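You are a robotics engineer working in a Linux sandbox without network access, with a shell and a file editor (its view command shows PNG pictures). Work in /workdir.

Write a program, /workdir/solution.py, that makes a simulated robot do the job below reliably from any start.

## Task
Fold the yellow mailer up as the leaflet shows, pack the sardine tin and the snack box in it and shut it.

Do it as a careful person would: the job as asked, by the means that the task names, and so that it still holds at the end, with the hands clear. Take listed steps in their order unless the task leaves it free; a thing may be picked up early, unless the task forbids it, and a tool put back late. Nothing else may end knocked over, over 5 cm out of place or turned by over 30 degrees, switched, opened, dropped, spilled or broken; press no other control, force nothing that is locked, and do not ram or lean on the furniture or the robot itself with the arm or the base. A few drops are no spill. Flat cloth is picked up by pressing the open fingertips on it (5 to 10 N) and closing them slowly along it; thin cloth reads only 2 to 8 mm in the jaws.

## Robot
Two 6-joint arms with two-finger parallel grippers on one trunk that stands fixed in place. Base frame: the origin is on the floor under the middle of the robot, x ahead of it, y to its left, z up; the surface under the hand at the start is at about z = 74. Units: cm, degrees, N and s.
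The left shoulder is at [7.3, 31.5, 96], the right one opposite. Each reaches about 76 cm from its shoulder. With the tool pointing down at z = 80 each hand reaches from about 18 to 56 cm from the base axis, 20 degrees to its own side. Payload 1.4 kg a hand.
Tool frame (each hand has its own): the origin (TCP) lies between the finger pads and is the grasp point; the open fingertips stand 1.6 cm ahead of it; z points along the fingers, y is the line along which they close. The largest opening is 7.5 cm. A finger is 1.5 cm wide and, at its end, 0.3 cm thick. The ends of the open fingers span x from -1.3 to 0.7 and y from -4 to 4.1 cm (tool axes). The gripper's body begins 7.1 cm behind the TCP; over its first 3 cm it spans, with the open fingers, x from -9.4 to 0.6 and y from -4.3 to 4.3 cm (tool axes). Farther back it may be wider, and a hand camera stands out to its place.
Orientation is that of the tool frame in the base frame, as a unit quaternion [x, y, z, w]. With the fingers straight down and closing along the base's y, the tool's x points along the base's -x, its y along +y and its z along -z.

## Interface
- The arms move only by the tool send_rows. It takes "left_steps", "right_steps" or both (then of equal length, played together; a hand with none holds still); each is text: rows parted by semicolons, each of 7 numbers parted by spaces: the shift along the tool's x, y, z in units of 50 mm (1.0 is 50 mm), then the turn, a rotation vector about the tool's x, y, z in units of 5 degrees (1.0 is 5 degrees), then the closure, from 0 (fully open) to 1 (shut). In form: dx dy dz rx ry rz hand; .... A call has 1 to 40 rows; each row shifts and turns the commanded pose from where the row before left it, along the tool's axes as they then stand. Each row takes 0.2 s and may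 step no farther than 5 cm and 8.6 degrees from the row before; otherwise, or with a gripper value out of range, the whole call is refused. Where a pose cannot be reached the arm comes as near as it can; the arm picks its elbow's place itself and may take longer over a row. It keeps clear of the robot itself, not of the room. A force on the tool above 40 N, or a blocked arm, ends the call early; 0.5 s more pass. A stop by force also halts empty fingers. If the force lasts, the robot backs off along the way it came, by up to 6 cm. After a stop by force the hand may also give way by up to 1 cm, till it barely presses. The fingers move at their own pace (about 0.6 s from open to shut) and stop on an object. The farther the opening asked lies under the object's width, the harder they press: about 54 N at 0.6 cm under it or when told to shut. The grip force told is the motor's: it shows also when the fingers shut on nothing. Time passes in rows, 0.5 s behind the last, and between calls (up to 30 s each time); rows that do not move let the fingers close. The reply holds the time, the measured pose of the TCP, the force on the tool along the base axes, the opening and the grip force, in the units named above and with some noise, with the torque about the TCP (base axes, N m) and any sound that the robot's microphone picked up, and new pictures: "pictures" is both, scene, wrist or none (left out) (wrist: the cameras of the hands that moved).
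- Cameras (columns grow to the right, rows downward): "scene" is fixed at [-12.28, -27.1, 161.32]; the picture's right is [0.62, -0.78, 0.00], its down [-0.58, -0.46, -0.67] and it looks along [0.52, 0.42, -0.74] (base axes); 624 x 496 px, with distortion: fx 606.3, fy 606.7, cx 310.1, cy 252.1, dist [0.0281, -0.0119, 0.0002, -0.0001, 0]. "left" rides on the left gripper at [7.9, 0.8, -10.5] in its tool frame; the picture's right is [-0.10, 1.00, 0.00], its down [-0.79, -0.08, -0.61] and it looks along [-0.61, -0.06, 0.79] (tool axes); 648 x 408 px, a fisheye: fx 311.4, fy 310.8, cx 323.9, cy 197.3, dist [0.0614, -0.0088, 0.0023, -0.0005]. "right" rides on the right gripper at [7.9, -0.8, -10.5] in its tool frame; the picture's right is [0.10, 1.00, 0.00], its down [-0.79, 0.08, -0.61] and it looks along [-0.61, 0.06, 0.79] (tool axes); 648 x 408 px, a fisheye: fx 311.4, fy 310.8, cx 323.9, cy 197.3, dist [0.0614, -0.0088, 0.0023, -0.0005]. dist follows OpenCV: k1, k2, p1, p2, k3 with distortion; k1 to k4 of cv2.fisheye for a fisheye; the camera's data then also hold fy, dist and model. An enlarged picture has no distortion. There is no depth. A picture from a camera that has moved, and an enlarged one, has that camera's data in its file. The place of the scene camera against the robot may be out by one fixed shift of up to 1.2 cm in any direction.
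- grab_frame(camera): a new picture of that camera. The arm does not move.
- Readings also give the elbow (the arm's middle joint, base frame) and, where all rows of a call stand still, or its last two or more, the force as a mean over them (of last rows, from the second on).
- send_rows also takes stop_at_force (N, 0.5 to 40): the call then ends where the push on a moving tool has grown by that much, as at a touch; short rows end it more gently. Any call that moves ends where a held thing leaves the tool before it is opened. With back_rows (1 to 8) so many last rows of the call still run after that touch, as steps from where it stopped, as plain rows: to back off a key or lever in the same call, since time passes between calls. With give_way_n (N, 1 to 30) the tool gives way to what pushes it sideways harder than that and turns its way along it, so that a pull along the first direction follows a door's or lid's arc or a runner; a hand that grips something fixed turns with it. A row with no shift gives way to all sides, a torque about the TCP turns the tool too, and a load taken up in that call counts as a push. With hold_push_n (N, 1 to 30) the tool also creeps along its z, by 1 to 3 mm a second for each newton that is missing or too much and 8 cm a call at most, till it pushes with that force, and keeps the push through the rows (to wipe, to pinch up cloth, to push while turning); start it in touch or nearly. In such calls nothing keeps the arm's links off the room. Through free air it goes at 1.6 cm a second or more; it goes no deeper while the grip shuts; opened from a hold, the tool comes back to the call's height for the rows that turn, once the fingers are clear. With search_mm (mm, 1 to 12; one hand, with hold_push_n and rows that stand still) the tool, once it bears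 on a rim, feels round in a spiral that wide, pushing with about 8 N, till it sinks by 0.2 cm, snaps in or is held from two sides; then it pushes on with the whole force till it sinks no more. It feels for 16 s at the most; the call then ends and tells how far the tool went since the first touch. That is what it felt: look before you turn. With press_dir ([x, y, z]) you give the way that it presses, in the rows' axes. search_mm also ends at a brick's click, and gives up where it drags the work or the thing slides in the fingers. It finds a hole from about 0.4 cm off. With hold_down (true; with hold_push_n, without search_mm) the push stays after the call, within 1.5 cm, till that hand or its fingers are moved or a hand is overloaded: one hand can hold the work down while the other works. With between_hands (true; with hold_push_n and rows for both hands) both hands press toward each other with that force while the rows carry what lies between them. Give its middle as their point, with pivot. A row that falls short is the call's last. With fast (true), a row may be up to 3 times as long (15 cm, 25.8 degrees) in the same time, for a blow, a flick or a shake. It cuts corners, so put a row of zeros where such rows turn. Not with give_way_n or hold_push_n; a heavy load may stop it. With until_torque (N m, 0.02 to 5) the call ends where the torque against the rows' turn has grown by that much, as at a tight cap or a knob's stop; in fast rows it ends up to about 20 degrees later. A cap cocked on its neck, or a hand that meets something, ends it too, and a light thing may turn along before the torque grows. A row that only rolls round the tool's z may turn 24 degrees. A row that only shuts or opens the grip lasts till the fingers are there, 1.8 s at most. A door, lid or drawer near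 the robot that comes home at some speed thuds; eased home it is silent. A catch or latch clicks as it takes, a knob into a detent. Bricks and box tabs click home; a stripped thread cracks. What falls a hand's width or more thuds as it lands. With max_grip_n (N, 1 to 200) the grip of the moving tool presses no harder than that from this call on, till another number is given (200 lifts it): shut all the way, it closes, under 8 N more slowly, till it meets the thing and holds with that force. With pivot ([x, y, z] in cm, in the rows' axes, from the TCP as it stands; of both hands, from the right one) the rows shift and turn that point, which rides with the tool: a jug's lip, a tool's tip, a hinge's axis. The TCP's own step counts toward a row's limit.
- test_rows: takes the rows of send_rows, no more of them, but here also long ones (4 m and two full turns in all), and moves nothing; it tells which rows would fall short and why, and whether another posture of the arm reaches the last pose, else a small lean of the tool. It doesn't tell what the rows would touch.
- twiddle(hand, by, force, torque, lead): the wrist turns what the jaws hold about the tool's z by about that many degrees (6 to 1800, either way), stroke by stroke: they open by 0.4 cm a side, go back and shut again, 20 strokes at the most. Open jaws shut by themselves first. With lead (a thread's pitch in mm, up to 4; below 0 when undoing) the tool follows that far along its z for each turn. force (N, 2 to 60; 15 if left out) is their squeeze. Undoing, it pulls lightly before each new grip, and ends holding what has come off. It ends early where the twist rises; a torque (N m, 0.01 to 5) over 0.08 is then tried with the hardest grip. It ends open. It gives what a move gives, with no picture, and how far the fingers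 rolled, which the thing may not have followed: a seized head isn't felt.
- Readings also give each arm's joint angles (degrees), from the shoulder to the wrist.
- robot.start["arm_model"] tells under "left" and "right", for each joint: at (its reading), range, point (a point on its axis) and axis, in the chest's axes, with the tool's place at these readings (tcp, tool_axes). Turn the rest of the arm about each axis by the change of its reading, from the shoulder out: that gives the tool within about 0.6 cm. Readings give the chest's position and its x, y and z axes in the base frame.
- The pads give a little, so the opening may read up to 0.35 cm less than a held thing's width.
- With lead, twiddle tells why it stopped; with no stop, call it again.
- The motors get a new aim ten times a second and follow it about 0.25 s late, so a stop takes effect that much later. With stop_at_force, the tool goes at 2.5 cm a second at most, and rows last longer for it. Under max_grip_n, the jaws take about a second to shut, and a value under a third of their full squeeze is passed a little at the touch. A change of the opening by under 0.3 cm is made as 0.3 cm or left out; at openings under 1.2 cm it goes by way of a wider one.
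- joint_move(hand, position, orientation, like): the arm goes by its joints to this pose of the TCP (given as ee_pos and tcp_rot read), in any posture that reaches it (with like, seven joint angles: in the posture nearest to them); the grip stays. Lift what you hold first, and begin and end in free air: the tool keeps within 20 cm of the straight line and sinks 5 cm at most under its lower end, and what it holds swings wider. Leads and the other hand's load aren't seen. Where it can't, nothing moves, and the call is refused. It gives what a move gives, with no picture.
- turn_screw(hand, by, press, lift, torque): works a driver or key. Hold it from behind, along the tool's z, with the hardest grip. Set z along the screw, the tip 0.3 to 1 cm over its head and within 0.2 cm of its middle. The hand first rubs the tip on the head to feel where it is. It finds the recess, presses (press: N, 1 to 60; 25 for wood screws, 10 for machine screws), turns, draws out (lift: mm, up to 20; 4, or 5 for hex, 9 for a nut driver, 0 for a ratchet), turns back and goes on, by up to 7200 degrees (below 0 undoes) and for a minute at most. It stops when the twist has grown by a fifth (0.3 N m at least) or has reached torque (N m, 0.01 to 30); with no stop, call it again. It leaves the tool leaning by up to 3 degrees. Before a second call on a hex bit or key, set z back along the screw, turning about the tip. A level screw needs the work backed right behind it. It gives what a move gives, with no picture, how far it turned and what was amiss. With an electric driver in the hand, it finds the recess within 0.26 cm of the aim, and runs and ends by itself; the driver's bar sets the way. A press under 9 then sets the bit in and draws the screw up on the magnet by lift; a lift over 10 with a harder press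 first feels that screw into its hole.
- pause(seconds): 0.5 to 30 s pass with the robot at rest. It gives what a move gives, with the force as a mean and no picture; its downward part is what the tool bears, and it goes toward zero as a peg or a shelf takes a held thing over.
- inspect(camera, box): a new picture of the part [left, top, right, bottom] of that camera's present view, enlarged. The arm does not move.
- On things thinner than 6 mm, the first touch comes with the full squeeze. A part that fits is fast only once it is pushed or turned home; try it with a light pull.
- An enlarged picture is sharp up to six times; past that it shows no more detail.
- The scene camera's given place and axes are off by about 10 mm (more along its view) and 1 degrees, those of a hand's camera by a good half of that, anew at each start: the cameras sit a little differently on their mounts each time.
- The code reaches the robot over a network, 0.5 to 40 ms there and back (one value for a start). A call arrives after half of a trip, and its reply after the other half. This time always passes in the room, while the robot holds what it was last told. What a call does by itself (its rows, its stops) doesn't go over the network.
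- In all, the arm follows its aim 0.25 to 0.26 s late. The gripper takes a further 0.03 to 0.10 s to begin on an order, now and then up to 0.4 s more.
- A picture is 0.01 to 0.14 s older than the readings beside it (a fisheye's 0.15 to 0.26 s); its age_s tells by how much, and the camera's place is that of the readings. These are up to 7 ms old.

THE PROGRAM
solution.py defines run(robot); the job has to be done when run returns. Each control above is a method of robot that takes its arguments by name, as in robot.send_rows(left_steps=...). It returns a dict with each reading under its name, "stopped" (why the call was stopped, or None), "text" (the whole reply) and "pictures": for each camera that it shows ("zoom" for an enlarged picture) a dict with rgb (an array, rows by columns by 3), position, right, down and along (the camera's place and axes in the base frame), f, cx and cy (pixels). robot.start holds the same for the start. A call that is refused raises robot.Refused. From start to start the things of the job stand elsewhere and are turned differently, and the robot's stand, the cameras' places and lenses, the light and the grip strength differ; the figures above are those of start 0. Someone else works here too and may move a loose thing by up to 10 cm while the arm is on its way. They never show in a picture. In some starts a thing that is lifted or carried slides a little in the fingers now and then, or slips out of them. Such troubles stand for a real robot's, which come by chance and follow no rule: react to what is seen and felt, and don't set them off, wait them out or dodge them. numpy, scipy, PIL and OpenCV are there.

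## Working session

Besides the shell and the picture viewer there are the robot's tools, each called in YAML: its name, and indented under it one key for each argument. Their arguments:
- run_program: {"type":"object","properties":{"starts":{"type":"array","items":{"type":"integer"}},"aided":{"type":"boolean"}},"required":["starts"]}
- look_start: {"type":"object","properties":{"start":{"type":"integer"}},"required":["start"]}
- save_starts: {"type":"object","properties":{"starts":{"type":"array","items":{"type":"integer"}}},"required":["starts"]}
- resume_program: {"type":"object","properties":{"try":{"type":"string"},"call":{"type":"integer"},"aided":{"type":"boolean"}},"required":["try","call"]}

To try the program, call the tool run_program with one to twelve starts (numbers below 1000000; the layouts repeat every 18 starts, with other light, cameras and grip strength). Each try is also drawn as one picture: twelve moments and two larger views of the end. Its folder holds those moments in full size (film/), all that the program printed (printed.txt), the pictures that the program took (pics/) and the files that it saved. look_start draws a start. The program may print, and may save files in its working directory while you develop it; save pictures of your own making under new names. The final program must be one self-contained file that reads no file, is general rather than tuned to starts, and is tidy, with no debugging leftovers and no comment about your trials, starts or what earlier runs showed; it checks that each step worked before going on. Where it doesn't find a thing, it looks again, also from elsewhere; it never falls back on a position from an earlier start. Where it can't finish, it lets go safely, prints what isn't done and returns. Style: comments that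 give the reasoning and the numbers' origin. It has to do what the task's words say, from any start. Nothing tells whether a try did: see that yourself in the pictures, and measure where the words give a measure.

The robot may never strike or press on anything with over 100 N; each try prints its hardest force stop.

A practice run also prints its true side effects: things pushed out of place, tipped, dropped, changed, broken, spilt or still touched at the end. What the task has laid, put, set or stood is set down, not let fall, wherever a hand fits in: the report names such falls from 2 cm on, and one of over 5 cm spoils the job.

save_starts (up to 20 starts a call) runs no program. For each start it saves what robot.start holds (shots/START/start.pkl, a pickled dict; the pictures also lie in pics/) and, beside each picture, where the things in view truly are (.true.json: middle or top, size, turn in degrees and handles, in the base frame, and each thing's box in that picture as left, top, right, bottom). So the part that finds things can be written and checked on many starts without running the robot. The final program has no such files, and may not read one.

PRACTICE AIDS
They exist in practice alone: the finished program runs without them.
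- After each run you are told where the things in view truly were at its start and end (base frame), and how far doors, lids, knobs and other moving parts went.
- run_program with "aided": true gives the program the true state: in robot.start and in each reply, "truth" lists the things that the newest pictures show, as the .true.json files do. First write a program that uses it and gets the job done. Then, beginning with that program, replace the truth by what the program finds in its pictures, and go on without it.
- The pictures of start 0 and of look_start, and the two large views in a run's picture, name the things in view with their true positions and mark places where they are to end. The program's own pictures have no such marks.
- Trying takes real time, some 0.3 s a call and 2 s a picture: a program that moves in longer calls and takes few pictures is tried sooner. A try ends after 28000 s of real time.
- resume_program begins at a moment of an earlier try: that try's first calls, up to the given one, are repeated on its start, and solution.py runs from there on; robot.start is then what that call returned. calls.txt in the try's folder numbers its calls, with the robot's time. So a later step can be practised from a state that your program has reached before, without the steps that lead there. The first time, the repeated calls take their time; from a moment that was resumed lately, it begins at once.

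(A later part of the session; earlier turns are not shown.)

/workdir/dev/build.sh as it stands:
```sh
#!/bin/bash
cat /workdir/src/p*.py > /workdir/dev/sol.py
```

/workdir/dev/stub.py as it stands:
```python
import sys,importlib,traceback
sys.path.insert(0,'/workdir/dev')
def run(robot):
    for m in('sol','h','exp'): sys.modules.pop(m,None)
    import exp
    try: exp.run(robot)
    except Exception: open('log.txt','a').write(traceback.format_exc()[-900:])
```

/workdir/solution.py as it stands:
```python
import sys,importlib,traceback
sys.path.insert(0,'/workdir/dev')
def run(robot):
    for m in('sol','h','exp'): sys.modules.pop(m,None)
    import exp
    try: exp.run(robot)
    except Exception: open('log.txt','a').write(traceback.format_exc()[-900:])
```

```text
start 144: the program ran to its end; ended at 1019 s after 687 calls; force stops 0; side effects: none; picture: runs/117_start144/film.png
truly, at the start (base frame, cm): yellow mailer middle [29.2, 12.8, 74.2], turned -117.0 degrees; sardine tin middle [46.6, 32.9, 75.2], turned -107.0 degrees; yellow mailer inside top [29.6, 12.6, 74.3], turned -117.0 degrees; snack box middle [46.0, -20.1, 75.0], turned -10.0 degrees; yellow mailer right back ear middle [31.7, -2.7, 74.1], turned to 0.0 degrees (shut 90.0, open 0.0); yellow mailer right wall top middle [21.6, -2.4, 74.2], turned to -0.0 degrees (shut 90.0, open 0.0); yellow mailer right inner wall middle [20.1, -5.5, 74.2], turned to -0.0 degrees (shut 90.0, open 0.0); yellow mailer right outer wall middle [23.2, 0.7, 74.2], turned to -0.0 degrees (shut 90.0, open 0.0); yellow mailer right lid wing middle [40.6, -5.9, 74.1], turned to 0.0 degrees (shut 90.0, open 0.0); yellow mailer left front ear middle [26.7, 28.3, 74.2], turned to -0.0 degrees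 (shut 90.0, open 0.0); yellow mailer right front ear middle [15.3, 5.5, 74.2], turned to -0.0 degrees (shut 90.0, open 0.0); yellow mailer left outer wall middle [35.3, 24.8, 74.2], turned to 0.0 degrees (shut 90.0, open 0.0); yellow mailer left wall top middle [36.8, 28.0, 74.2], turned to -0.0 degrees (shut 90.0, open 0.0); yellow mailer back wall middle [37.5, 8.6, 74.1], turned to 0.0 degrees (shut 90.0, open 0.0); yellow mailer left inner wall middle [38.4, 31.0, 74.2], turned to -0.0 degrees (shut 90.0, open 0.0); yellow mailer front wall middle [20.9, 16.9, 74.2], turned to -0.0 degrees (shut 90.0, open 0.0)
truly, at the end (base frame, cm): drying sachet pack middle [49.2, -46.0, 79.2], turned -83.0 degrees; saltine stack middle [45.2, 53.2, 78.3], turned -83.0 degrees; yellow mailer right wall top middle [40.4, -11.5, 80.5], turned to 90.2 degrees (shut 90.0, open 0.0); bag clip pack middle [57.2, -43.5, 79.2], turned -86.0 degrees; salsa jar middle [54.0, 53.2, 78.0], turned -97.0 degrees; tomato paste can middle [45.2, 62.0, 78.3], turned -83.0 degrees; yellow mailer right outer wall middle [40.4, -11.9, 77.3], turned to 89.6 degrees (shut 90.0, open 0.0); yellow mailer right inner wall middle [40.4, -11.2, 77.3], turned to 89.2 degrees (shut 90.0, open 0.0); yellow mailer left wall top middle [42.5, 8.4, 80.5], turned to 90.2 degrees (shut 90.0, open 0.0); yellow mailer left outer wall middle [42.5, 8.7, 77.3], turned to 89.6 degrees (shut 90.0, open 0.0); yellow mailer left inner wall middle [42.5, 8.0, 77.3], turned to 89.1 degrees (shut 90.0, open 0.0); crossbar middle [45.2, -65.0, 75.2], turned -90.0 degrees; yellow mailer left lid wing middle [42.4, 7.4, 77.9], turned to 93.9 degrees (shut 90.0, open 0.0); saltine stack middle [54.0, 62.0, 78.3], turned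 -97.0 degrees; tomato paste can middle [62.8, 53.2, 78.3], turned -97.0 degrees; jar label pack middle [65.2, -46.0, 79.2], turned -96.0 degrees
truly, parts that move: yellow mailer right back ear turns from 90 (shut) to 0 (open) degrees: 0 at the start, -12.3 to 153.2 on the way, 89.5 at the end; yellow mailer right wall top turns from 90 (shut) to 0 (open) degrees: -0 at the start, -0 to 90.4 on the way, 90.2 at the end; yellow mailer right inner wall turns from 90 (shut) to 0 (open) degrees: -0 at the start, -0 to 111.8 on the way, 89.2 at the end; yellow mailer right outer wall turns from 90 (shut) to 0 (open) degrees: -0 at the start, -0 to 90.4 on the way, 89.6 at the end; yellow mailer right lid wing turns from 90 (shut) to 0 (open) degrees: 0 at the start, 0 to 161.1 on the way, 94.1 at the end; yellow mailer left front ear turns from 90 (shut) to 0 (open) degrees: -0 at the start, -0 to 161 on the way, 89.5 at the end; yellow mailer right front ear turns from 90 (shut) to 0 (open) degrees: -0 at the start, -0 to 156.1 on the way, 89.5 at the end; yellow mailer left outer wall turns from 90 (shut) to 0 (open) degrees: 0 at the start, -0.1 to 90.4 on the way, 89.6 at the end

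start 145: the program ran to its end; ended at 989 s after 690 calls; force stops 2, the hardest at 40 N; side effects: none; picture: runs/117_start145/film.png
truly, at the start (base frame, cm): yellow mailer middle [32.8, -5.6, 74.1], turned -96.0 degrees; sardine tin middle [54.8, 18.3, 75.0], turned -156.0 degrees; yellow mailer inside top [33.2, -5.7, 74.3], turned -96.0 degrees; snack box middle [62.7, -32.1, 75.0], turned -28.0 degrees; saltine stack middle [45.2, 43.2, 78.3], turned -83.0 degrees; tomato paste can middle [45.2, 52.0, 78.3], turned -83.0 degrees; salsa jar middle [54.0, 43.2, 78.0], turned -97.0 degrees; saltine stack middle [54.0, 52.0, 78.3], turned -97.0 degrees; drying sachet pack middle [49.2, -56.0, 79.2], turned -83.0 degrees; yellow mailer right inner wall middle [30.5, -25.9, 74.1], turned to 0.0 degrees (shut 90.0, open 0.0); yellow mailer left inner wall middle [35.1, 14.7, 74.1], turned to 0.0 degrees (shut 90.0, open 0.0); yellow mailer right wall top middle [30.9, -22.5, 74.1], turned to 0.0 degrees (shut 90.0, open 0.0); tomato paste can middle [62.8, 43.2, 78.3], turned -97.0 degrees; yellow mailer left wall top middle [34.7, 11.3, 74.1], turned to 0.0 degrees (shut 90.0, open 0.0); salsa jar middle [62.8, 52.0, 78.0], turned -83.0 degrees; storage caddy middle [51.2, 69.5, 77.0], turned -90.0 degrees
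truly, at the end (base frame, cm): saltine stack middle [45.2, 43.2, 78.3], turned -83.0 degrees; tomato paste can middle [45.2, 52.0, 78.3], turned -83.0 degrees; salsa jar middle [54.0, 43.2, 78.0], turned -97.0 degrees; yellow mailer right wall top middle [39.7, -11.8, 80.4], turned to 90.5 degrees (shut 90.0, open 0.0); drying sachet pack middle [49.2, -56.0, 79.2], turned -83.0 degrees; yellow mailer right outer wall middle [39.7, -12.1, 77.3], turned to 89.6 degrees (shut 90.0, open 0.0); saltine stack middle [54.0, 52.0, 78.3], turned -97.0 degrees; yellow mailer right inner wall middle [39.7, -11.4, 77.3], turned to 88.8 degrees (shut 90.0, open 0.0); yellow mailer left wall top middle [42.1, 8.1, 80.4], turned to 91.0 degrees (shut 90.0, open 0.0); bag clip pack middle [57.2, -53.5, 79.2], turned -86.0 degrees; yellow mailer left outer wall middle [42.1, 8.5, 77.3], turned to 89.6 degrees (shut 90.0, open 0.0); tomato paste can middle [62.8, 43.2, 78.3], turned -97.0 degrees; yellow mailer left lid wing middle [42.0, 7.2, 77.9], turned to 93.8 degrees (shut 90.0, open 0.0); salsa jar middle [62.8, 52.0, 78.0], turned -83.0 degrees; yellow mailer lid middle [40.9, -1.8, 80.2], turned to 91.2 degrees (shut 90.0, open 0.0); yellow mailer front wall middle [34.7, -1.1, 77.3], turned to 89.3 degrees (shut 90.0, open 0.0)
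truly, parts that move: yellow mailer right inner wall turns from 90 (shut) to 0 (open) degrees: 0 at the start, 0 to 111.1 on the way, 88.8 at the end; yellow mailer left inner wall turns from 90 (shut) to 0 (open) degrees: 0 at the start, 0 to 108.8 on the way, 88.3 at the end; yellow mailer right wall top turns from 90 (shut) to 0 (open) degrees: 0 at the start, 0 to 91 on the way, 90.5 at the end; yellow mailer left wall top turns from 90 (shut) to 0 (open) degrees: 0 at the start, 0 to 99.6 on the way, 91 at the end; yellow mailer right outer wall turns from 90 (shut) to 0 (open) degrees: 0 at the start, 0 to 90.4 on the way, 89.6 at the end; yellow mailer right back ear turns from 90 (shut) to 0 (open) degrees: 0 at the start, -18.5 to 160.1 on the way, 89.6 at the end; yellow mailer right front ear turns from 90 (shut) to 0 (open) degrees: -0 at the start, -0 to 157.8 on the way, 89.5 at the end; yellow mailer right lid wing turns from 90 (shut) to 0 (open) degrees: 0 at the start, 0 to 161.7 on the way, 94.2 at the end
Trying to raise the front wall: stopped in row 11 (left hand): the force on the tool passed its limit at 40 N (the readings are from after the stop); the commanded pose is now the measured one.
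Trying to raise the front wall: stopped in row 10 (left hand): the force on the tool passed its limit at 40 N (the readings are from after the stop); the commanded pose is now the measured one.

start 146: the program ran to its end; ended at 944 s after 662 calls; force stops 0; side effects: none; picture: runs/117_start146/film.png
truly, at the start (base frame, cm): yellow mailer middle [28.4, -6.4, 74.1], turned -75.0 degrees; sardine tin middle [53.8, 22.5, 75.0], turned 56.0 degrees; yellow mailer inside top [28.8, -6.3, 74.3], turned -75.0 degrees; snack box middle [46.4, -26.1, 75.0], turned 81.0 degrees; yellow mailer right wall top middle [32.7, -22.9, 74.1], turned to 0.0 degrees (shut 90.0, open 0.0); yellow mailer right inner wall middle [33.5, -26.2, 74.1], turned to 0.0 degrees (shut 90.0, open 0.0); yellow mailer right outer wall middle [31.8, -19.5, 74.1], turned to 0.0 degrees (shut 90.0, open 0.0); yellow mailer right back ear middle [40.5, -16.5, 74.1], turned to 0.0 degrees (shut 90.0, open 0.0); saltine stack middle [45.2, 43.2, 78.3], turned -83.0 degrees; yellow mailer right front ear middle [22.7, -21.1, 74.1], turned to -0.0 degrees (shut 90.0, open 0.0); tomato paste can middle [45.2, 52.0, 78.3], turned -83.0 degrees; yellow mailer right lid wing middle [49.2, -12.9, 74.1], turned to 0.0 degrees (shut 90.0, open 0.0); yellow mailer back wall middle [37.4, -4.1, 74.1], turned to -0.0 degrees (shut 90.0, open 0.0); yellow mailer front wall middle [19.4, -8.8, 74.1], turned to 0.0 degrees (shut 90.0, open 0.0); salsa jar middle [54.0, 43.2, 78.0], turned -97.0 degrees; yellow mailer lid middle [46.2, -1.8, 74.1], turned to -0.0 degrees (shut 90.0, open 0.0)
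truly, at the end (base frame, cm): yellow mailer middle [39.8, -1.3, 74.1], turned -95.0 degrees; saltine stack middle [45.2, 43.2, 78.3], turned -83.0 degrees; tomato paste can middle [45.2, 52.0, 78.3], turned -83.0 degrees; salsa jar middle [54.0, 43.2, 78.0], turned -97.0 degrees; drying sachet pack middle [49.2, -56.0, 79.2], turned -83.0 degrees; yellow mailer right wall top middle [38.9, -11.3, 80.5], turned to 90.2 degrees (shut 90.0, open 0.0); saltine stack middle [54.0, 52.0, 78.3], turned -97.0 degrees; yellow mailer right outer wall middle [38.8, -11.6, 77.3], turned to 89.6 degrees (shut 90.0, open 0.0); yellow mailer right inner wall middle [38.9, -10.9, 77.3], turned to 89.2 degrees (shut 90.0, open 0.0); yellow mailer left wall top middle [40.6, 8.7, 80.5], turned to 89.8 degrees (shut 90.0, open 0.0); yellow mailer left outer wall middle [40.7, 9.0, 77.3], turned to 89.6 degrees (shut 90.0, open 0.0); bag clip pack middle [57.2, -53.5, 79.2], turned -86.0 degrees; yellow mailer left inner wall middle [40.6, 8.3, 77.4], turned to 89.6 degrees (shut 90.0, open 0.0); yellow mailer left lid wing middle [40.6, 7.7, 77.9], turned to 92.7 degrees (shut 90.0, open 0.0); tomato paste can middle [62.8, 43.2, 78.3], turned -97.0 degrees; salsa jar middle [62.8, 52.0, 78.0], turned -83.0 degrees
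truly, parts that move: yellow mailer right wall top turns from 90 (shut) to 0 (open) degrees: 0 at the start, 0 to 91 on the way, 90.2 at the end; yellow mailer right inner wall turns from 90 (shut) to 0 (open) degrees: 0 at the start, 0 to 113.3 on the way, 89.2 at the end; yellow mailer right outer wall turns from 90 (shut) to 0 (open) degrees: 0 at the start, 0 to 90.5 on the way, 89.6 at the end; yellow mailer right back ear turns from 90 (shut) to 0 (open) degrees: 0 at the start, -11.5 to 147.8 on the way, 89.6 at the end; yellow mailer right front ear turns from 90 (shut) to 0 (open) degrees: -0 at the start, -0 to 165.3 on the way, 89.5 at the end; yellow mailer right lid wing turns from 90 (shut) to 0 (open) degrees: 0 at the start, 0 to 160.9 on the way, 93.9 at the end; yellow mailer back wall turns from 90 (shut) to 0 (open) degrees: -0 at the start, -0.2 to 141.4 on the way, 91.1 at the end; yellow mailer front wall turns from 90 (shut) to 0 (open) degrees: 0 at the start, 0 to 114.9 on the way, 89.2 at the end

start 147: the program ran to its end; ended at 966 s after 662 calls; force stops 0; side effects: none; picture: runs/117_start147/film.png
truly, at the start (base frame, cm): yellow mailer middle [28.6, -4.1, 74.1], turned -79.0 degrees; sardine tin middle [58.8, 21.6, 75.0], turned 63.0 degrees; yellow mailer inside top [28.9, -4.1, 74.3], turned -79.0 degrees; snack box middle [46.9, -27.2, 75.0], turned 46.0 degrees; tomato paste can middle [45.2, 52.0, 78.3], turned -83.0 degrees; saltine stack middle [45.2, 43.2, 78.3], turned -83.0 degrees; saltine stack middle [54.0, 52.0, 78.3], turned -97.0 degrees; salsa jar middle [54.0, 43.2, 78.0], turned -97.0 degrees; storage caddy middle [51.2, 69.5, 77.0], turned -90.0 degrees; salsa jar middle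 [62.8, 52.0, 78.0], turned -83.0 degrees; tomato paste can middle [62.8, 43.2, 78.3], turned -97.0 degrees; drying sachet pack middle [49.2, -56.0, 79.2], turned -83.0 degrees; yellow mailer right inner wall middle [32.5, -24.2, 74.1], turned to 0.0 degrees (shut 90.0, open 0.0); yellow mailer right wall top middle [31.9, -20.8, 74.1], turned to 0.0 degrees (shut 90.0, open 0.0); yellow mailer right front ear middle [22.1, -18.4, 74.1], turned to -0.0 degrees (shut 90.0, open 0.0); bag clip pack middle [57.2, -53.5, 79.2], turned -86.0 degrees
truly, at the end (base frame, cm): saltine stack middle [45.2, 43.2, 78.3], turned -83.0 degrees; tomato paste can middle [45.2, 52.0, 78.3], turned -83.0 degrees; salsa jar middle [54.0, 43.2, 78.0], turned -97.0 degrees; saltine stack middle [54.0, 52.0, 78.3], turned -97.0 degrees; yellow mailer right wall top middle [39.4, -12.9, 80.5], turned to 90.3 degrees (shut 90.0, open 0.0); drying sachet pack middle [49.2, -56.0, 79.2], turned -83.0 degrees; yellow mailer right outer wall middle [39.3, -13.3, 77.3], turned to 89.6 degrees (shut 90.0, open 0.0); yellow mailer right inner wall middle [39.4, -12.6, 77.3], turned to 89.1 degrees (shut 90.0, open 0.0); yellow mailer left wall top middle [42.4, 6.9, 80.5], turned to 90.1 degrees (shut 90.0, open 0.0); tomato paste can middle [62.8, 43.2, 78.3], turned -97.0 degrees; yellow mailer left outer wall middle [42.4, 7.2, 77.3], turned to 89.6 degrees (shut 90.0, open 0.0); yellow mailer left inner wall middle [42.3, 6.5, 77.3], turned to 89.2 degrees (shut 90.0, open 0.0); bag clip pack middle [57.2, -53.5, 79.2], turned -86.0 degrees; yellow mailer left lid wing middle [42.3, 6.0, 77.9], turned to 91.5 degrees (shut 90.0, open 0.0); salsa jar middle [62.8, 52.0, 78.0], turned -83.0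 degrees; yellow mailer lid middle [40.9, -3.0, 80.2], turned to 91.2 degrees (shut 90.0, open 0.0)
truly, parts that move: yellow mailer right inner wall turns from 90 (shut) to 0 (open) degrees: 0 at the start, 0 to 111.8 on the way, 89.1 at the end; yellow mailer right wall top turns from 90 (shut) to 0 (open) degrees: 0 at the start, 0 to 90.6 on the way, 90.3 at the end; yellow mailer right front ear turns from 90 (shut) to 0 (open) degrees: -0 at the start, -0 to 156.3 on the way, 89.5 at the end; yellow mailer right outer wall turns from 90 (shut) to 0 (open) degrees: 0 at the start, 0 to 90.4 on the way, 89.6 at the end; yellow mailer right back ear turns from 90 (shut) to 0 (open) degrees: 0 at the start, -11.7 to 152.7 on the way, 89.6 at the end; yellow mailer left inner wall turns from 90 (shut) to 0 (open) degrees: 0 at the start, 0 to 109.1 on the way, 89.2 at the end; yellow mailer left wall top turns from 90 (shut) to 0 (open) degrees: 0 at the start, 0 to 98.4 on the way, 90.1 at the end; yellow mailer left back ear turns from 90 (shut) to 0 (open) degrees: 0 at the start, -1.2 to 160.4 on the way, 89.5 at the end

start 148: the program ran to its end; ended at 960 s after 674 calls; force stops 0; side effects: none; picture: runs/117_start148/film.png
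truly, at the start (base frame, cm): yellow mailer middle [34.2, -0.4, 74.2], turned -88.0 degrees; sardine tin middle [45.8, 15.1, 75.3], turned -86.0 degrees; yellow mailer inside top [34.6, -0.3, 74.3], turned -88.0 degrees; snack box middle [53.3, -36.1, 75.0], turned -92.0 degrees; tomato paste can middle [45.2, 47.0, 78.3], turned -83.0 degrees; saltine stack middle [45.2, 38.2, 78.3], turned -83.0 degrees; saltine stack middle [54.0, 47.0, 78.3], turned -97.0 degrees; salsa jar middle [54.0, 38.2, 78.0], turned -97.0 degrees; storage caddy middle [51.2, 64.5, 77.0], turned -90.0 degrees; salsa jar middle [62.8, 47.0, 78.0], turned -83.0 degrees; drying sachet pack middle [49.2, -61.0, 79.2], turned -83.0 degrees; tomato paste can middle [62.8, 38.2, 78.3], turned -97.0 degrees; yellow mailer left inner wall middle [33.3, 20.0, 74.2], turned to -0.0 degrees (shut 90.0, open 0.0); yellow mailer right inner wall middle [35.1, -20.8, 74.2], turned to 0.0 degrees (shut 90.0, open 0.0); yellow mailer left wall top middle [33.5, 16.6, 74.2], turned to -0.0 degrees (shut 90.0, open 0.0); bag clip pack middle [57.2, -58.5, 79.2], turned -86.0 degrees
truly, at the end (base frame, cm): saltine stack middle [45.2, 38.2, 78.3], turned -83.0 degrees; tomato paste can middle [45.2, 47.0, 78.3], turned -83.0 degrees; salsa jar middle [54.0, 38.2, 78.0], turned -97.0 degrees; saltine stack middle [54.0, 47.0, 78.3], turned -97.0 degrees; yellow mailer right wall top middle [39.5, -12.0, 80.4], turned to 90.9 degrees (shut 90.0, open 0.0); yellow mailer right outer wall middle [39.5, -12.3, 77.3], turned to 89.6 degrees (shut 90.0, open 0.0); yellow mailer right inner wall middle [39.5, -11.6, 77.3], turned to 88.4 degrees (shut 90.0, open 0.0); yellow mailer left wall top middle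 [41.8, 7.9, 80.5], turned to 90.1 degrees (shut 90.0, open 0.0); drying sachet pack middle [49.2, -61.0, 79.2], turned -83.0 degrees; yellow mailer left outer wall middle [41.8, 8.2, 77.3], turned to 89.6 degrees (shut 90.0, open 0.0); yellow mailer left inner wall middle [41.7, 7.5, 77.3], turned to 89.3 degrees (shut 90.0, open 0.0); tomato paste can middle [62.8, 38.2, 78.3], turned -97.0 degrees; yellow mailer left lid wing middle [41.7, 6.9, 77.9], turned to 94.9 degrees (shut 90.0, open 0.0); salsa jar middle [62.8, 47.0, 78.0], turned -83.0 degrees; bag clip pack middle [57.2, -58.5, 79.2], turned -86.0 degrees; storage caddy middle [51.2, 64.5, 77.0], turned -90.0 degrees
truly, parts that move: yellow mailer left inner wall turns from 90 (shut) to 0 (open) degrees: -0 at the start, -0 to 110.3 on the way, 89.3 at the end; yellow mailer right inner wall turns from 90 (shut) to 0 (open) degrees: 0 at the start, 0 to 110.2 on the way, 88.4 at the end; yellow mailer left wall top turns from 90 (shut) to 0 (open) degrees: -0 at the start, -0 to 99.6 on the way, 90.1 at the end; yellow mailer right wall top turns from 90 (shut) to 0 (open) degrees: 0 at the start, 0 to 91.4 on the way, 90.9 at the end; yellow mailer right outer wall turns from 90 (shut) to 0 (open) degrees: 0 at the start, 0 to 90.4 on the way, 89.6 at the end; yellow mailer right front ear turns from 90 (shut) to 0 (open) degrees: 0 at the start, 0 to 159.7 on the way, 89.5 at the end; yellow mailer left outer wall turns from 90 (shut) to 0 (open) degrees: -0 at the start, -0 to 90.4 on the way, 89.6 at the end; yellow mailer left front ear turns from 90 (shut) to 0 (open) degrees: -0 at the start, -0 to 158.9 on the way, 89.5 at the end

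start 149: the program ran to its end; ended at 972 s after 667 calls; force stops 0; side effects: none; picture: runs/117_start149/film.png
truly, at the start (base frame, cm): yellow mailer middle [33.3, -17.0, 74.1], turned -127.0 degrees; sardine tin middle [49.4, 14.5, 75.0], turned 140.0 degrees; yellow mailer inside top [33.7, -17.2, 74.3], turned -127.0 degrees; snack box middle [70.7, -37.0, 75.0], turned 70.0 degrees; yellow mailer right back ear middle [33.1, -32.7, 74.1], turned to 0.0 degrees (shut 90.0, open 0.0); yellow mailer right lid wing middle [41.3, -37.3, 74.1], turned to 0.0 degrees (shut 90.0, open 0.0); yellow mailer right outer wall middle [25.3, -27.8, 74.1], turned to 0.0 degrees (shut 90.0, open 0.0); yellow mailer right wall top middle [23.2, -30.6, 74.1], turned to 0.0 degrees (shut 90.0, open 0.0); yellow mailer back wall middle [40.8, -22.5, 74.1], turned to -0.0 degrees (shut 90.0, open 0.0); yellow mailer right inner wall middle [21.2, -33.4, 74.1], turned to 0.0 degrees (shut 90.0, open 0.0); yellow mailer lid middle [48.1, -28.0, 74.1], turned to -0.0 degrees (shut 90.0, open 0.0); yellow mailer right front ear middle [18.4, -21.7, 74.1], turned to -0.0 degrees (shut 90.0, open 0.0); tomato paste can middle [50.2, 42.0, 78.3], turned -83.0 degrees; saltine stack middle [50.2, 33.2, 78.3], turned -83.0 degrees; yellow mailer tuck flap middle [55.2, -33.2, 74.1], turned to -0.0 degrees (shut 90.0, open 0.0); yellow mailer front wall middle [25.9, -11.4, 74.1], turned to 0.0 degrees (shut 90.0, open 0.0)
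truly, at the end (base frame, cm): tomato paste can middle [50.2, 42.0, 78.3], turned -83.0 degrees; saltine stack middle [50.2, 33.2, 78.3], turned -83.0 degrees; yellow mailer right wall top middle [40.4, -12.3, 80.5], turned to 90.1 degrees (shut 90.0, open 0.0); saltine stack middle [59.0, 42.0, 78.3], turned -97.0 degrees; salsa jar middle [59.0, 33.2, 78.0], turned -97.0 degrees; yellow mailer right outer wall middle [40.3, -12.7, 77.3], turned to 89.6 degrees (shut 90.0, open 0.0); yellow mailer right inner wall middle [40.4, -12.0, 77.3], turned to 89.3 degrees (shut 90.0, open 0.0); yellow mailer left wall top middle [42.9, 7.5, 80.5], turned to 90.0 degrees (shut 90.0, open 0.0); yellow mailer left outer wall middle [43.0, 7.9, 77.3], turned to 89.6 degrees (shut 90.0, open 0.0); yellow mailer left lid wing middle [42.9, 6.6, 77.9], turned to 93.5 degrees (shut 90.0, open 0.0); storage caddy middle [56.2, 59.5, 77.0], turned -90.0 degrees; tomato paste can middle [67.8, 33.2, 78.3], turned -97.0 degrees; salsa jar middle [67.8, 42.0, 78.0], turned -83.0 degrees; yellow mailer lid middle [41.7, -2.4, 80.2], turned to 91.5 degrees (shut 90.0, open 0.0); drying sachet pack middle [54.2, -66.0, 79.2], turned -83.0 degrees; yellow mailer front wall middle [35.5, -1.6, 77.3], turned to 89.6 degrees (shut 90.0, open 0.0)
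truly, parts that move: yellow mailer right back ear turns from 90 (shut) to 0 (open) degrees: 0 at the start, -14.2 to 154.9 on the way, 89.6 at the end; yellow mailer right lid wing turns from 90 (shut) to 0 (open) degrees: 0 at the start, 0 to 160.4 on the way, 93.6 at the end; yellow mailer right outer wall turns from 90 (shut) to 0 (open) degrees: 0 at the start, 0 to 90.4 on the way, 89.6 at the end; yellow mailer right wall top turns from 90 (shut) to 0 (open) degrees: 0 at the start, 0 to 90.4 on the way, 90.1 at the end; yellow mailer back wall turns from 90 (shut) to 0 (open) degrees: -0 at the start, -0 to 142.7 on the way, 90.8 at the end; yellow mailer right inner wall turns from 90 (shut) to 0 (open) degrees: 0 at the start, 0 to 111.6 on the way, 89.3 at the end; yellow mailer lid turns from 90 (shut) to 0 (open) degrees: -0 at the start, -4.4 to 91.5 on the way, 91.5 at the end; yellow mailer right front ear turns from 90 (shut) to 0 (open) degrees: -0 at the start, -0 to 159.9 on the way, 89.5 at the end

start 150: the program ran to its end; ended at 953 s after 658 calls; force stops 0; side effects: none; picture: runs/117_start150/film.png
truly, at the start (base frame, cm): yellow mailer middle [41.9, 3.2, 74.1], turned -54.0 degrees; sardine tin middle [39.8, 31.7, 75.0], turned 64.0 degrees; yellow mailer inside top [42.2, 3.4, 74.3], turned -54.0 degrees; snack box middle [52.8, -30.7, 75.0], turned 51.0 degrees; drying sachet pack middle [54.2, -56.0, 79.2], turned -83.0 degrees; bag clip pack middle [62.2, -53.5, 79.2], turned -86.0 degrees; tomato paste can middle [50.2, 52.0, 78.3], turned -83.0 degrees; saltine stack middle [50.2, 43.2, 78.3], turned -83.0 degrees; crossbar middle [50.2, -75.0, 75.2], turned -90.0 degrees; yellow mailer left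 inner wall middle [29.9, 19.7, 74.1], turned to 0.0 degrees (shut 90.0, open 0.0); saltine stack middle [59.0, 52.0, 78.3], turned -97.0 degrees; jar label pack middle [70.2, -56.0, 79.2], turned -96.0 degrees; salsa jar middle [59.0, 43.2, 78.0], turned -97.0 degrees; yellow mailer left wall top middle [31.9, 16.9, 74.1], turned to 0.0 degrees (shut 90.0, open 0.0); yellow mailer left back ear middle [41.8, 18.9, 74.1], turned to 0.0 degrees (shut 90.0, open 0.0); yellow mailer left outer wall middle [33.9, 14.1, 74.1], turned to 0.0 degrees (shut 90.0, open 0.0)
truly, at the end (base frame, cm): saltine stack middle [50.2, 43.2, 78.3], turned -83.0 degrees; tomato paste can middle [50.2, 52.0, 78.3], turned -83.0 degrees; yellow mailer right wall top middle [38.0, -12.0, 80.5], turned to 90.4 degrees (shut 90.0, open 0.0); yellow mailer right outer wall middle [38.0, -12.3, 77.3], turned to 89.6 degrees (shut 90.0, open 0.0); yellow mailer right inner wall middle [38.1, -11.6, 77.3], turned to 89.0 degrees (shut 90.0, open 0.0); salsa jar middle [59.0, 43.2, 78.0], turned -97.0 degrees; yellow mailer left wall top middle [40.8, 7.9, 80.5], turned to 89.7 degrees (shut 90.0, open 0.0); yellow mailer left front ear middle [37.4, 8.4, 77.2], turned to 89.5 degrees (shut 90.0, open 0.0); drying sachet pack middle [54.2, -56.0, 79.2], turned -83.0 degrees; yellow mailer left outer wall middle [40.8, 8.2, 77.3], turned to 89.6 degrees (shut 90.0, open 0.0); saltine stack middle [59.0, 52.0, 78.3], turned -97.0 degrees; yellow mailer left inner wall middle [40.7, 7.5, 77.4], turned to 89.6 degrees (shut 90.0, open 0.0); yellow mailer left lid wing middle [40.7, 6.9, 77.9], turned to 95.2 degrees (shut 90.0, open 0.0); yellow mailer lid middle [39.4, -2.0, 80.2], turned to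 91.1 degrees (shut 90.0, open 0.0); yellow mailer front wall middle [33.3, -1.2, 77.3], turned to 89.3 degrees (shut 90.0, open 0.0); bag clip pack middle [62.2, -53.5, 79.2], turned -86.0 degrees
truly, parts that move: yellow mailer left inner wall turns from 90 (shut) to 0 (open) degrees: 0 at the start, 0 to 110.4 on the way, 89.6 at the end; yellow mailer left wall top turns from 90 (shut) to 0 (open) degrees: 0 at the start, 0 to 99.5 on the way, 89.7 at the end; yellow mailer left back ear turns from 90 (shut) to 0 (open) degrees: 0 at the start, -1 to 155.9 on the way, 89.6 at the end; yellow mailer left outer wall turns from 90 (shut) to 0 (open) degrees: 0 at the start, 0 to 90.4 on the way, 89.6 at the end; yellow mailer right front ear turns from 90 (shut) to 0 (open) degrees: -0 at the start, -0 to 156.3 on the way, 89.5 at the end; yellow mailer right inner wall turns from 90 (shut) to 0 (open) degrees: 0 at the start, 0 to 110.6 on the way, 89 at the end; yellow mailer right wall top turns from 90 (shut) to 0 (open) degrees: 0 at the start, 0 to 90.7 on the way, 90.4 at the end; yellow mailer front wall turns from 90 (shut) to 0 (open) degrees: 0 at the start, 0 to 116.2 on the way, 89.3 at the end

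start 151: the program ran to its end; ended at 964 s after 672 calls; force stops 0; side effects: none; picture: runs/117_start151/film.png
truly, at the start (base frame, cm): yellow mailer middle [40.8, -11.0, 74.1], turned -122.0 degrees; sardine tin middle [57.1, 37.5, 75.0], turned -31.0 degrees; yellow mailer inside top [41.2, -11.2, 74.3], turned -122.0 degrees; snack box middle [43.3, -29.8, 75.3], turned 29.0 degrees; saltine stack middle [45.2, 48.2, 78.3], turned -83.0 degrees; yellow mailer right front ear middle [26.3, -16.9, 74.2], turned to -0.0 degrees (shut 90.0, open 0.0); yellow mailer right outer wall middle [33.7, -22.4, 74.1], turned to -0.0 degrees (shut 90.0, open 0.0); yellow mailer right wall top middle [31.8, -25.4, 74.1], turned to 0.0 degrees (shut 90.0, open 0.0); tomato paste can middle [45.2, 57.0, 78.3], turned -83.0 degrees; yellow mailer right inner wall middle [30.0, -28.3, 74.1], turned to 0.0 degrees (shut 90.0, open 0.0); yellow mailer front wall middle [33.0, -6.1, 74.1], turned to 0.0 degrees (shut 90.0, open 0.0); yellow mailer right back ear middle [41.9, -26.7, 74.1], turned to -0.0 degrees (shut 90.0, open 0.0); salsa jar middle [54.0, 48.2, 78.0], turned -97.0 degrees; yellow mailer back wall middle [48.7, -15.9, 74.1], turned to -0.0 degrees (shut 90.0, open 0.0); saltine stack middle [54.0, 57.0, 78.3], turned -97.0 degrees; yellow mailer left front ear middle [39.8, 4.7, 74.1], turned to -0.0 degrees (shut 90.0, open 0.0)
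truly, at the end (base frame, cm): saltine stack middle [45.2, 48.2, 78.3], turned -83.0 degrees; drying sachet pack middle [49.2, -51.0, 79.2], turned -83.0 degrees; tomato paste can middle [45.2, 57.0, 78.3], turned -83.0 degrees; yellow mailer right wall top middle [39.8, -10.6, 80.5], turned to 90.2 degrees (shut 90.0, open 0.0); salsa jar middle [54.0, 48.2, 78.0], turned -97.0 degrees; yellow mailer right outer wall middle [39.8, -10.9, 77.3], turned to 89.6 degrees (shut 90.0, open 0.0); yellow mailer right inner wall middle [39.9, -10.2, 77.3], turned to 89.2 degrees (shut 90.0, open 0.0); bag clip pack middle [57.2, -48.5, 79.2], turned -86.0 degrees; yellow mailer right lid wing middle [40.0, -9.7, 77.9], turned to 91.6 degrees (shut 90.0, open 0.0); saltine stack middle [54.0, 57.0, 78.3], turned -97.0 degrees; yellow mailer left wall top middle [41.5, 9.4, 80.5], turned to 90.0 degrees (shut 90.0, open 0.0); yellow mailer left outer wall middle [41.6, 9.7, 77.3], turned to 89.6 degrees (shut 90.0, open 0.0); yellow mailer left inner wall middle [41.5, 9.0, 77.3], turned to 89.3 degrees (shut 90.0, open 0.0); yellow mailer left lid wing middle [41.5, 8.4, 77.9], turned to 94.0 degrees (shut 90.0, open 0.0); tomato paste can middle [62.8, 48.2, 78.3], turned -97.0 degrees; yellow mailer lid middle [40.7, -0.6, 80.2], turned to 91.2 degrees (shut 90.0, open 0.0)
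truly, parts that move: yellow mailer right front ear turns from 90 (shut) to 0 (open) degrees: -0 at the start, -0 to 158.5 on the way, 89.5 at the end; yellow mailer right outer wall turns from 90 (shut) to 0 (open) degrees: -0 at the start, -0 to 90.4 on the way, 89.6 at the end; yellow mailer right wall top turns from 90 (shut) to 0 (open) degrees: 0 at the start, 0 to 90.8 on the way, 90.2 at the end; yellow mailer right inner wall turns from 90 (shut) to 0 (open) degrees: 0 at the start, 0 to 112.1 on the way, 89.2 at the end; yellow mailer front wall turns from 90 (shut) to 0 (open) degrees: 0 at the start, 0 to 115 on the way, 89.3 at the end; yellow mailer right back ear turns from 90 (shut) to 0 (open) degrees: -0 at the start, -11.3 to 155.3 on the way, 89.6 at the end; yellow mailer back wall turns from 90 (shut) to 0 (open) degrees: -0 at the start, -0 to 141.4 on the way, 91 at the end; yellow mailer left front ear turns from 90 (shut) to 0 (open) degrees: -0 at the start, -0 to 160.7 on the way, 89.5 at the end

start 152: the program ran to its end; ended at 1002 s after 691 calls; force stops 0; side effects: none; picture: runs/117_start152/film.png
truly, at the start (base frame, cm): yellow mailer middle [35.2, 8.8, 74.1], turned -112.0 degrees; sardine tin middle [52.4, 30.3, 75.0], turned -83.0 degrees; yellow mailer inside top [35.6, 8.6, 74.3], turned -112.0 degrees; snack box middle [56.5, -20.6, 75.0], turned -22.0 degrees; drying sachet pack middle [49.2, -46.0, 79.2], turned -83.0 degrees; saltine stack middle [45.2, 53.2, 78.3], turned -83.0 degrees; tomato paste can middle [45.2, 62.0, 78.3], turned -83.0 degrees; bag clip pack middle [57.2, -43.5, 79.2], turned -86.0 degrees; crossbar middle [45.2, -65.0, 75.2], turned -90.0 degrees; salsa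 jar middle [54.0, 53.2, 78.0], turned -97.0 degrees; saltine stack middle [54.0, 62.0, 78.3], turned -97.0 degrees; jar label pack middle [65.2, -46.0, 79.2], turned -96.0 degrees; stand foot middle [60.2, -65.0, 76.1], turned -90.0 degrees; storage caddy middle [51.2, 79.5, 77.0], turned -90.0 degrees; tomato paste can middle [62.8, 53.2, 78.3], turned -97.0 degrees; yellow mailer left inner wall middle [42.9, 27.7, 74.1], turned to 0.0 degrees (shut 90.0, open 0.0)
truly, at the end (base frame, cm): drying sachet pack middle [49.2, -46.0, 79.2], turned -83.0 degrees; saltine stack middle [45.2, 53.2, 78.3], turned -83.0 degrees; yellow mailer right wall top middle [40.5, -11.9, 80.5], turned to 90.1 degrees (shut 90.0, open 0.0); bag clip pack middle [57.2, -43.5, 79.2], turned -86.0 degrees; yellow mailer right outer wall middle [40.5, -12.2, 77.3], turned to 89.6 degrees (shut 90.0, open 0.0); salsa jar middle [54.0, 53.2, 78.0], turned -97.0 degrees; tomato paste can middle [45.2, 62.0, 78.3], turned -83.0 degrees; yellow mailer right inner wall middle [40.6, -11.5, 77.3], turned to 89.3 degrees (shut 90.0, open 0.0); yellow mailer right lid wing middle [40.7, -11.0, 77.9], turned to 93.4 degrees (shut 90.0, open 0.0); yellow mailer left wall top middle [42.5, 8.0, 80.5], turned to 90.3 degrees (shut 90.0, open 0.0); yellow mailer left outer wall middle [42.5, 8.4, 77.3], turned to 89.6 degrees (shut 90.0, open 0.0); crossbar middle [45.2, -65.0, 75.2], turned -90.0 degrees; yellow mailer left inner wall middle [42.4, 7.7, 77.3], turned to 89.0 degrees (shut 90.0, open 0.0); yellow mailer left lid wing middle [42.4, 7.0, 77.9], turned to 94.9 degrees (shut 90.0, open 0.0); saltine stack middle [54.0, 62.0, 78.3], turned -97.0 degrees; tomato paste can middle [62.8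, 53.2, 78.3], turned -97.0 degrees
truly, parts that move: yellow mailer left inner wall turns from 90 (shut) to 0 (open) degrees: 0 at the start, 0 to 107.9 on the way, 89 at the end; yellow mailer right inner wall turns from 90 (shut) to 0 (open) degrees: 0 at the start, 0 to 110.3 on the way, 89.3 at the end; yellow mailer right wall top turns from 90 (shut) to 0 (open) degrees: 0 at the start, 0 to 90.4 on the way, 90.1 at the end; yellow mailer left wall top turns from 90 (shut) to 0 (open) degrees: 0 at the start, 0 to 98.7 on the way, 90.3 at the end; yellow mailer left front ear turns from 90 (shut) to 0 (open) degrees: -0 at the start, -0 to 162.8 on the way, 89.5 at the end; yellow mailer left outer wall turns from 90 (shut) to 0 (open) degrees: 0 at the start, 0 to 90.4 on the way, 89.6 at the end; yellow mailer left back ear turns from 90 (shut) to 0 (open) degrees: 0 at the start, -1.2 to 156 on the way, 89.6 at the end; yellow mailer front wall turns from 90 (shut) to 0 (open) degrees: 0 at the start, 0 to 115.4 on the way, 89.4 at the end
```

```bash
cd /workdir && ls && cat dev/release.sh && wc -l src/*.py
```

```text
bak
dev
pics
runs
shots
solution.py
src
start0
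#!/bin/sh
# real program -> solution.py ; "dev/release.sh stub" puts the stub back
cd /workdir
if [ "$1" = stub ]; then cp dev/stub.py solution.py; else dev/build.sh; grep -v '# DEV' dev/sol.py > solution.py; python3 -m pyflakes solution.py 2>/dev/null; wc -l solution.py; fi
  347 src/p1_base.py
   56 src/p2_box.py
  321 src/p3_vision.py
  206 src/p4_ways.py
  838 src/p5_job.py
 1768 total
```

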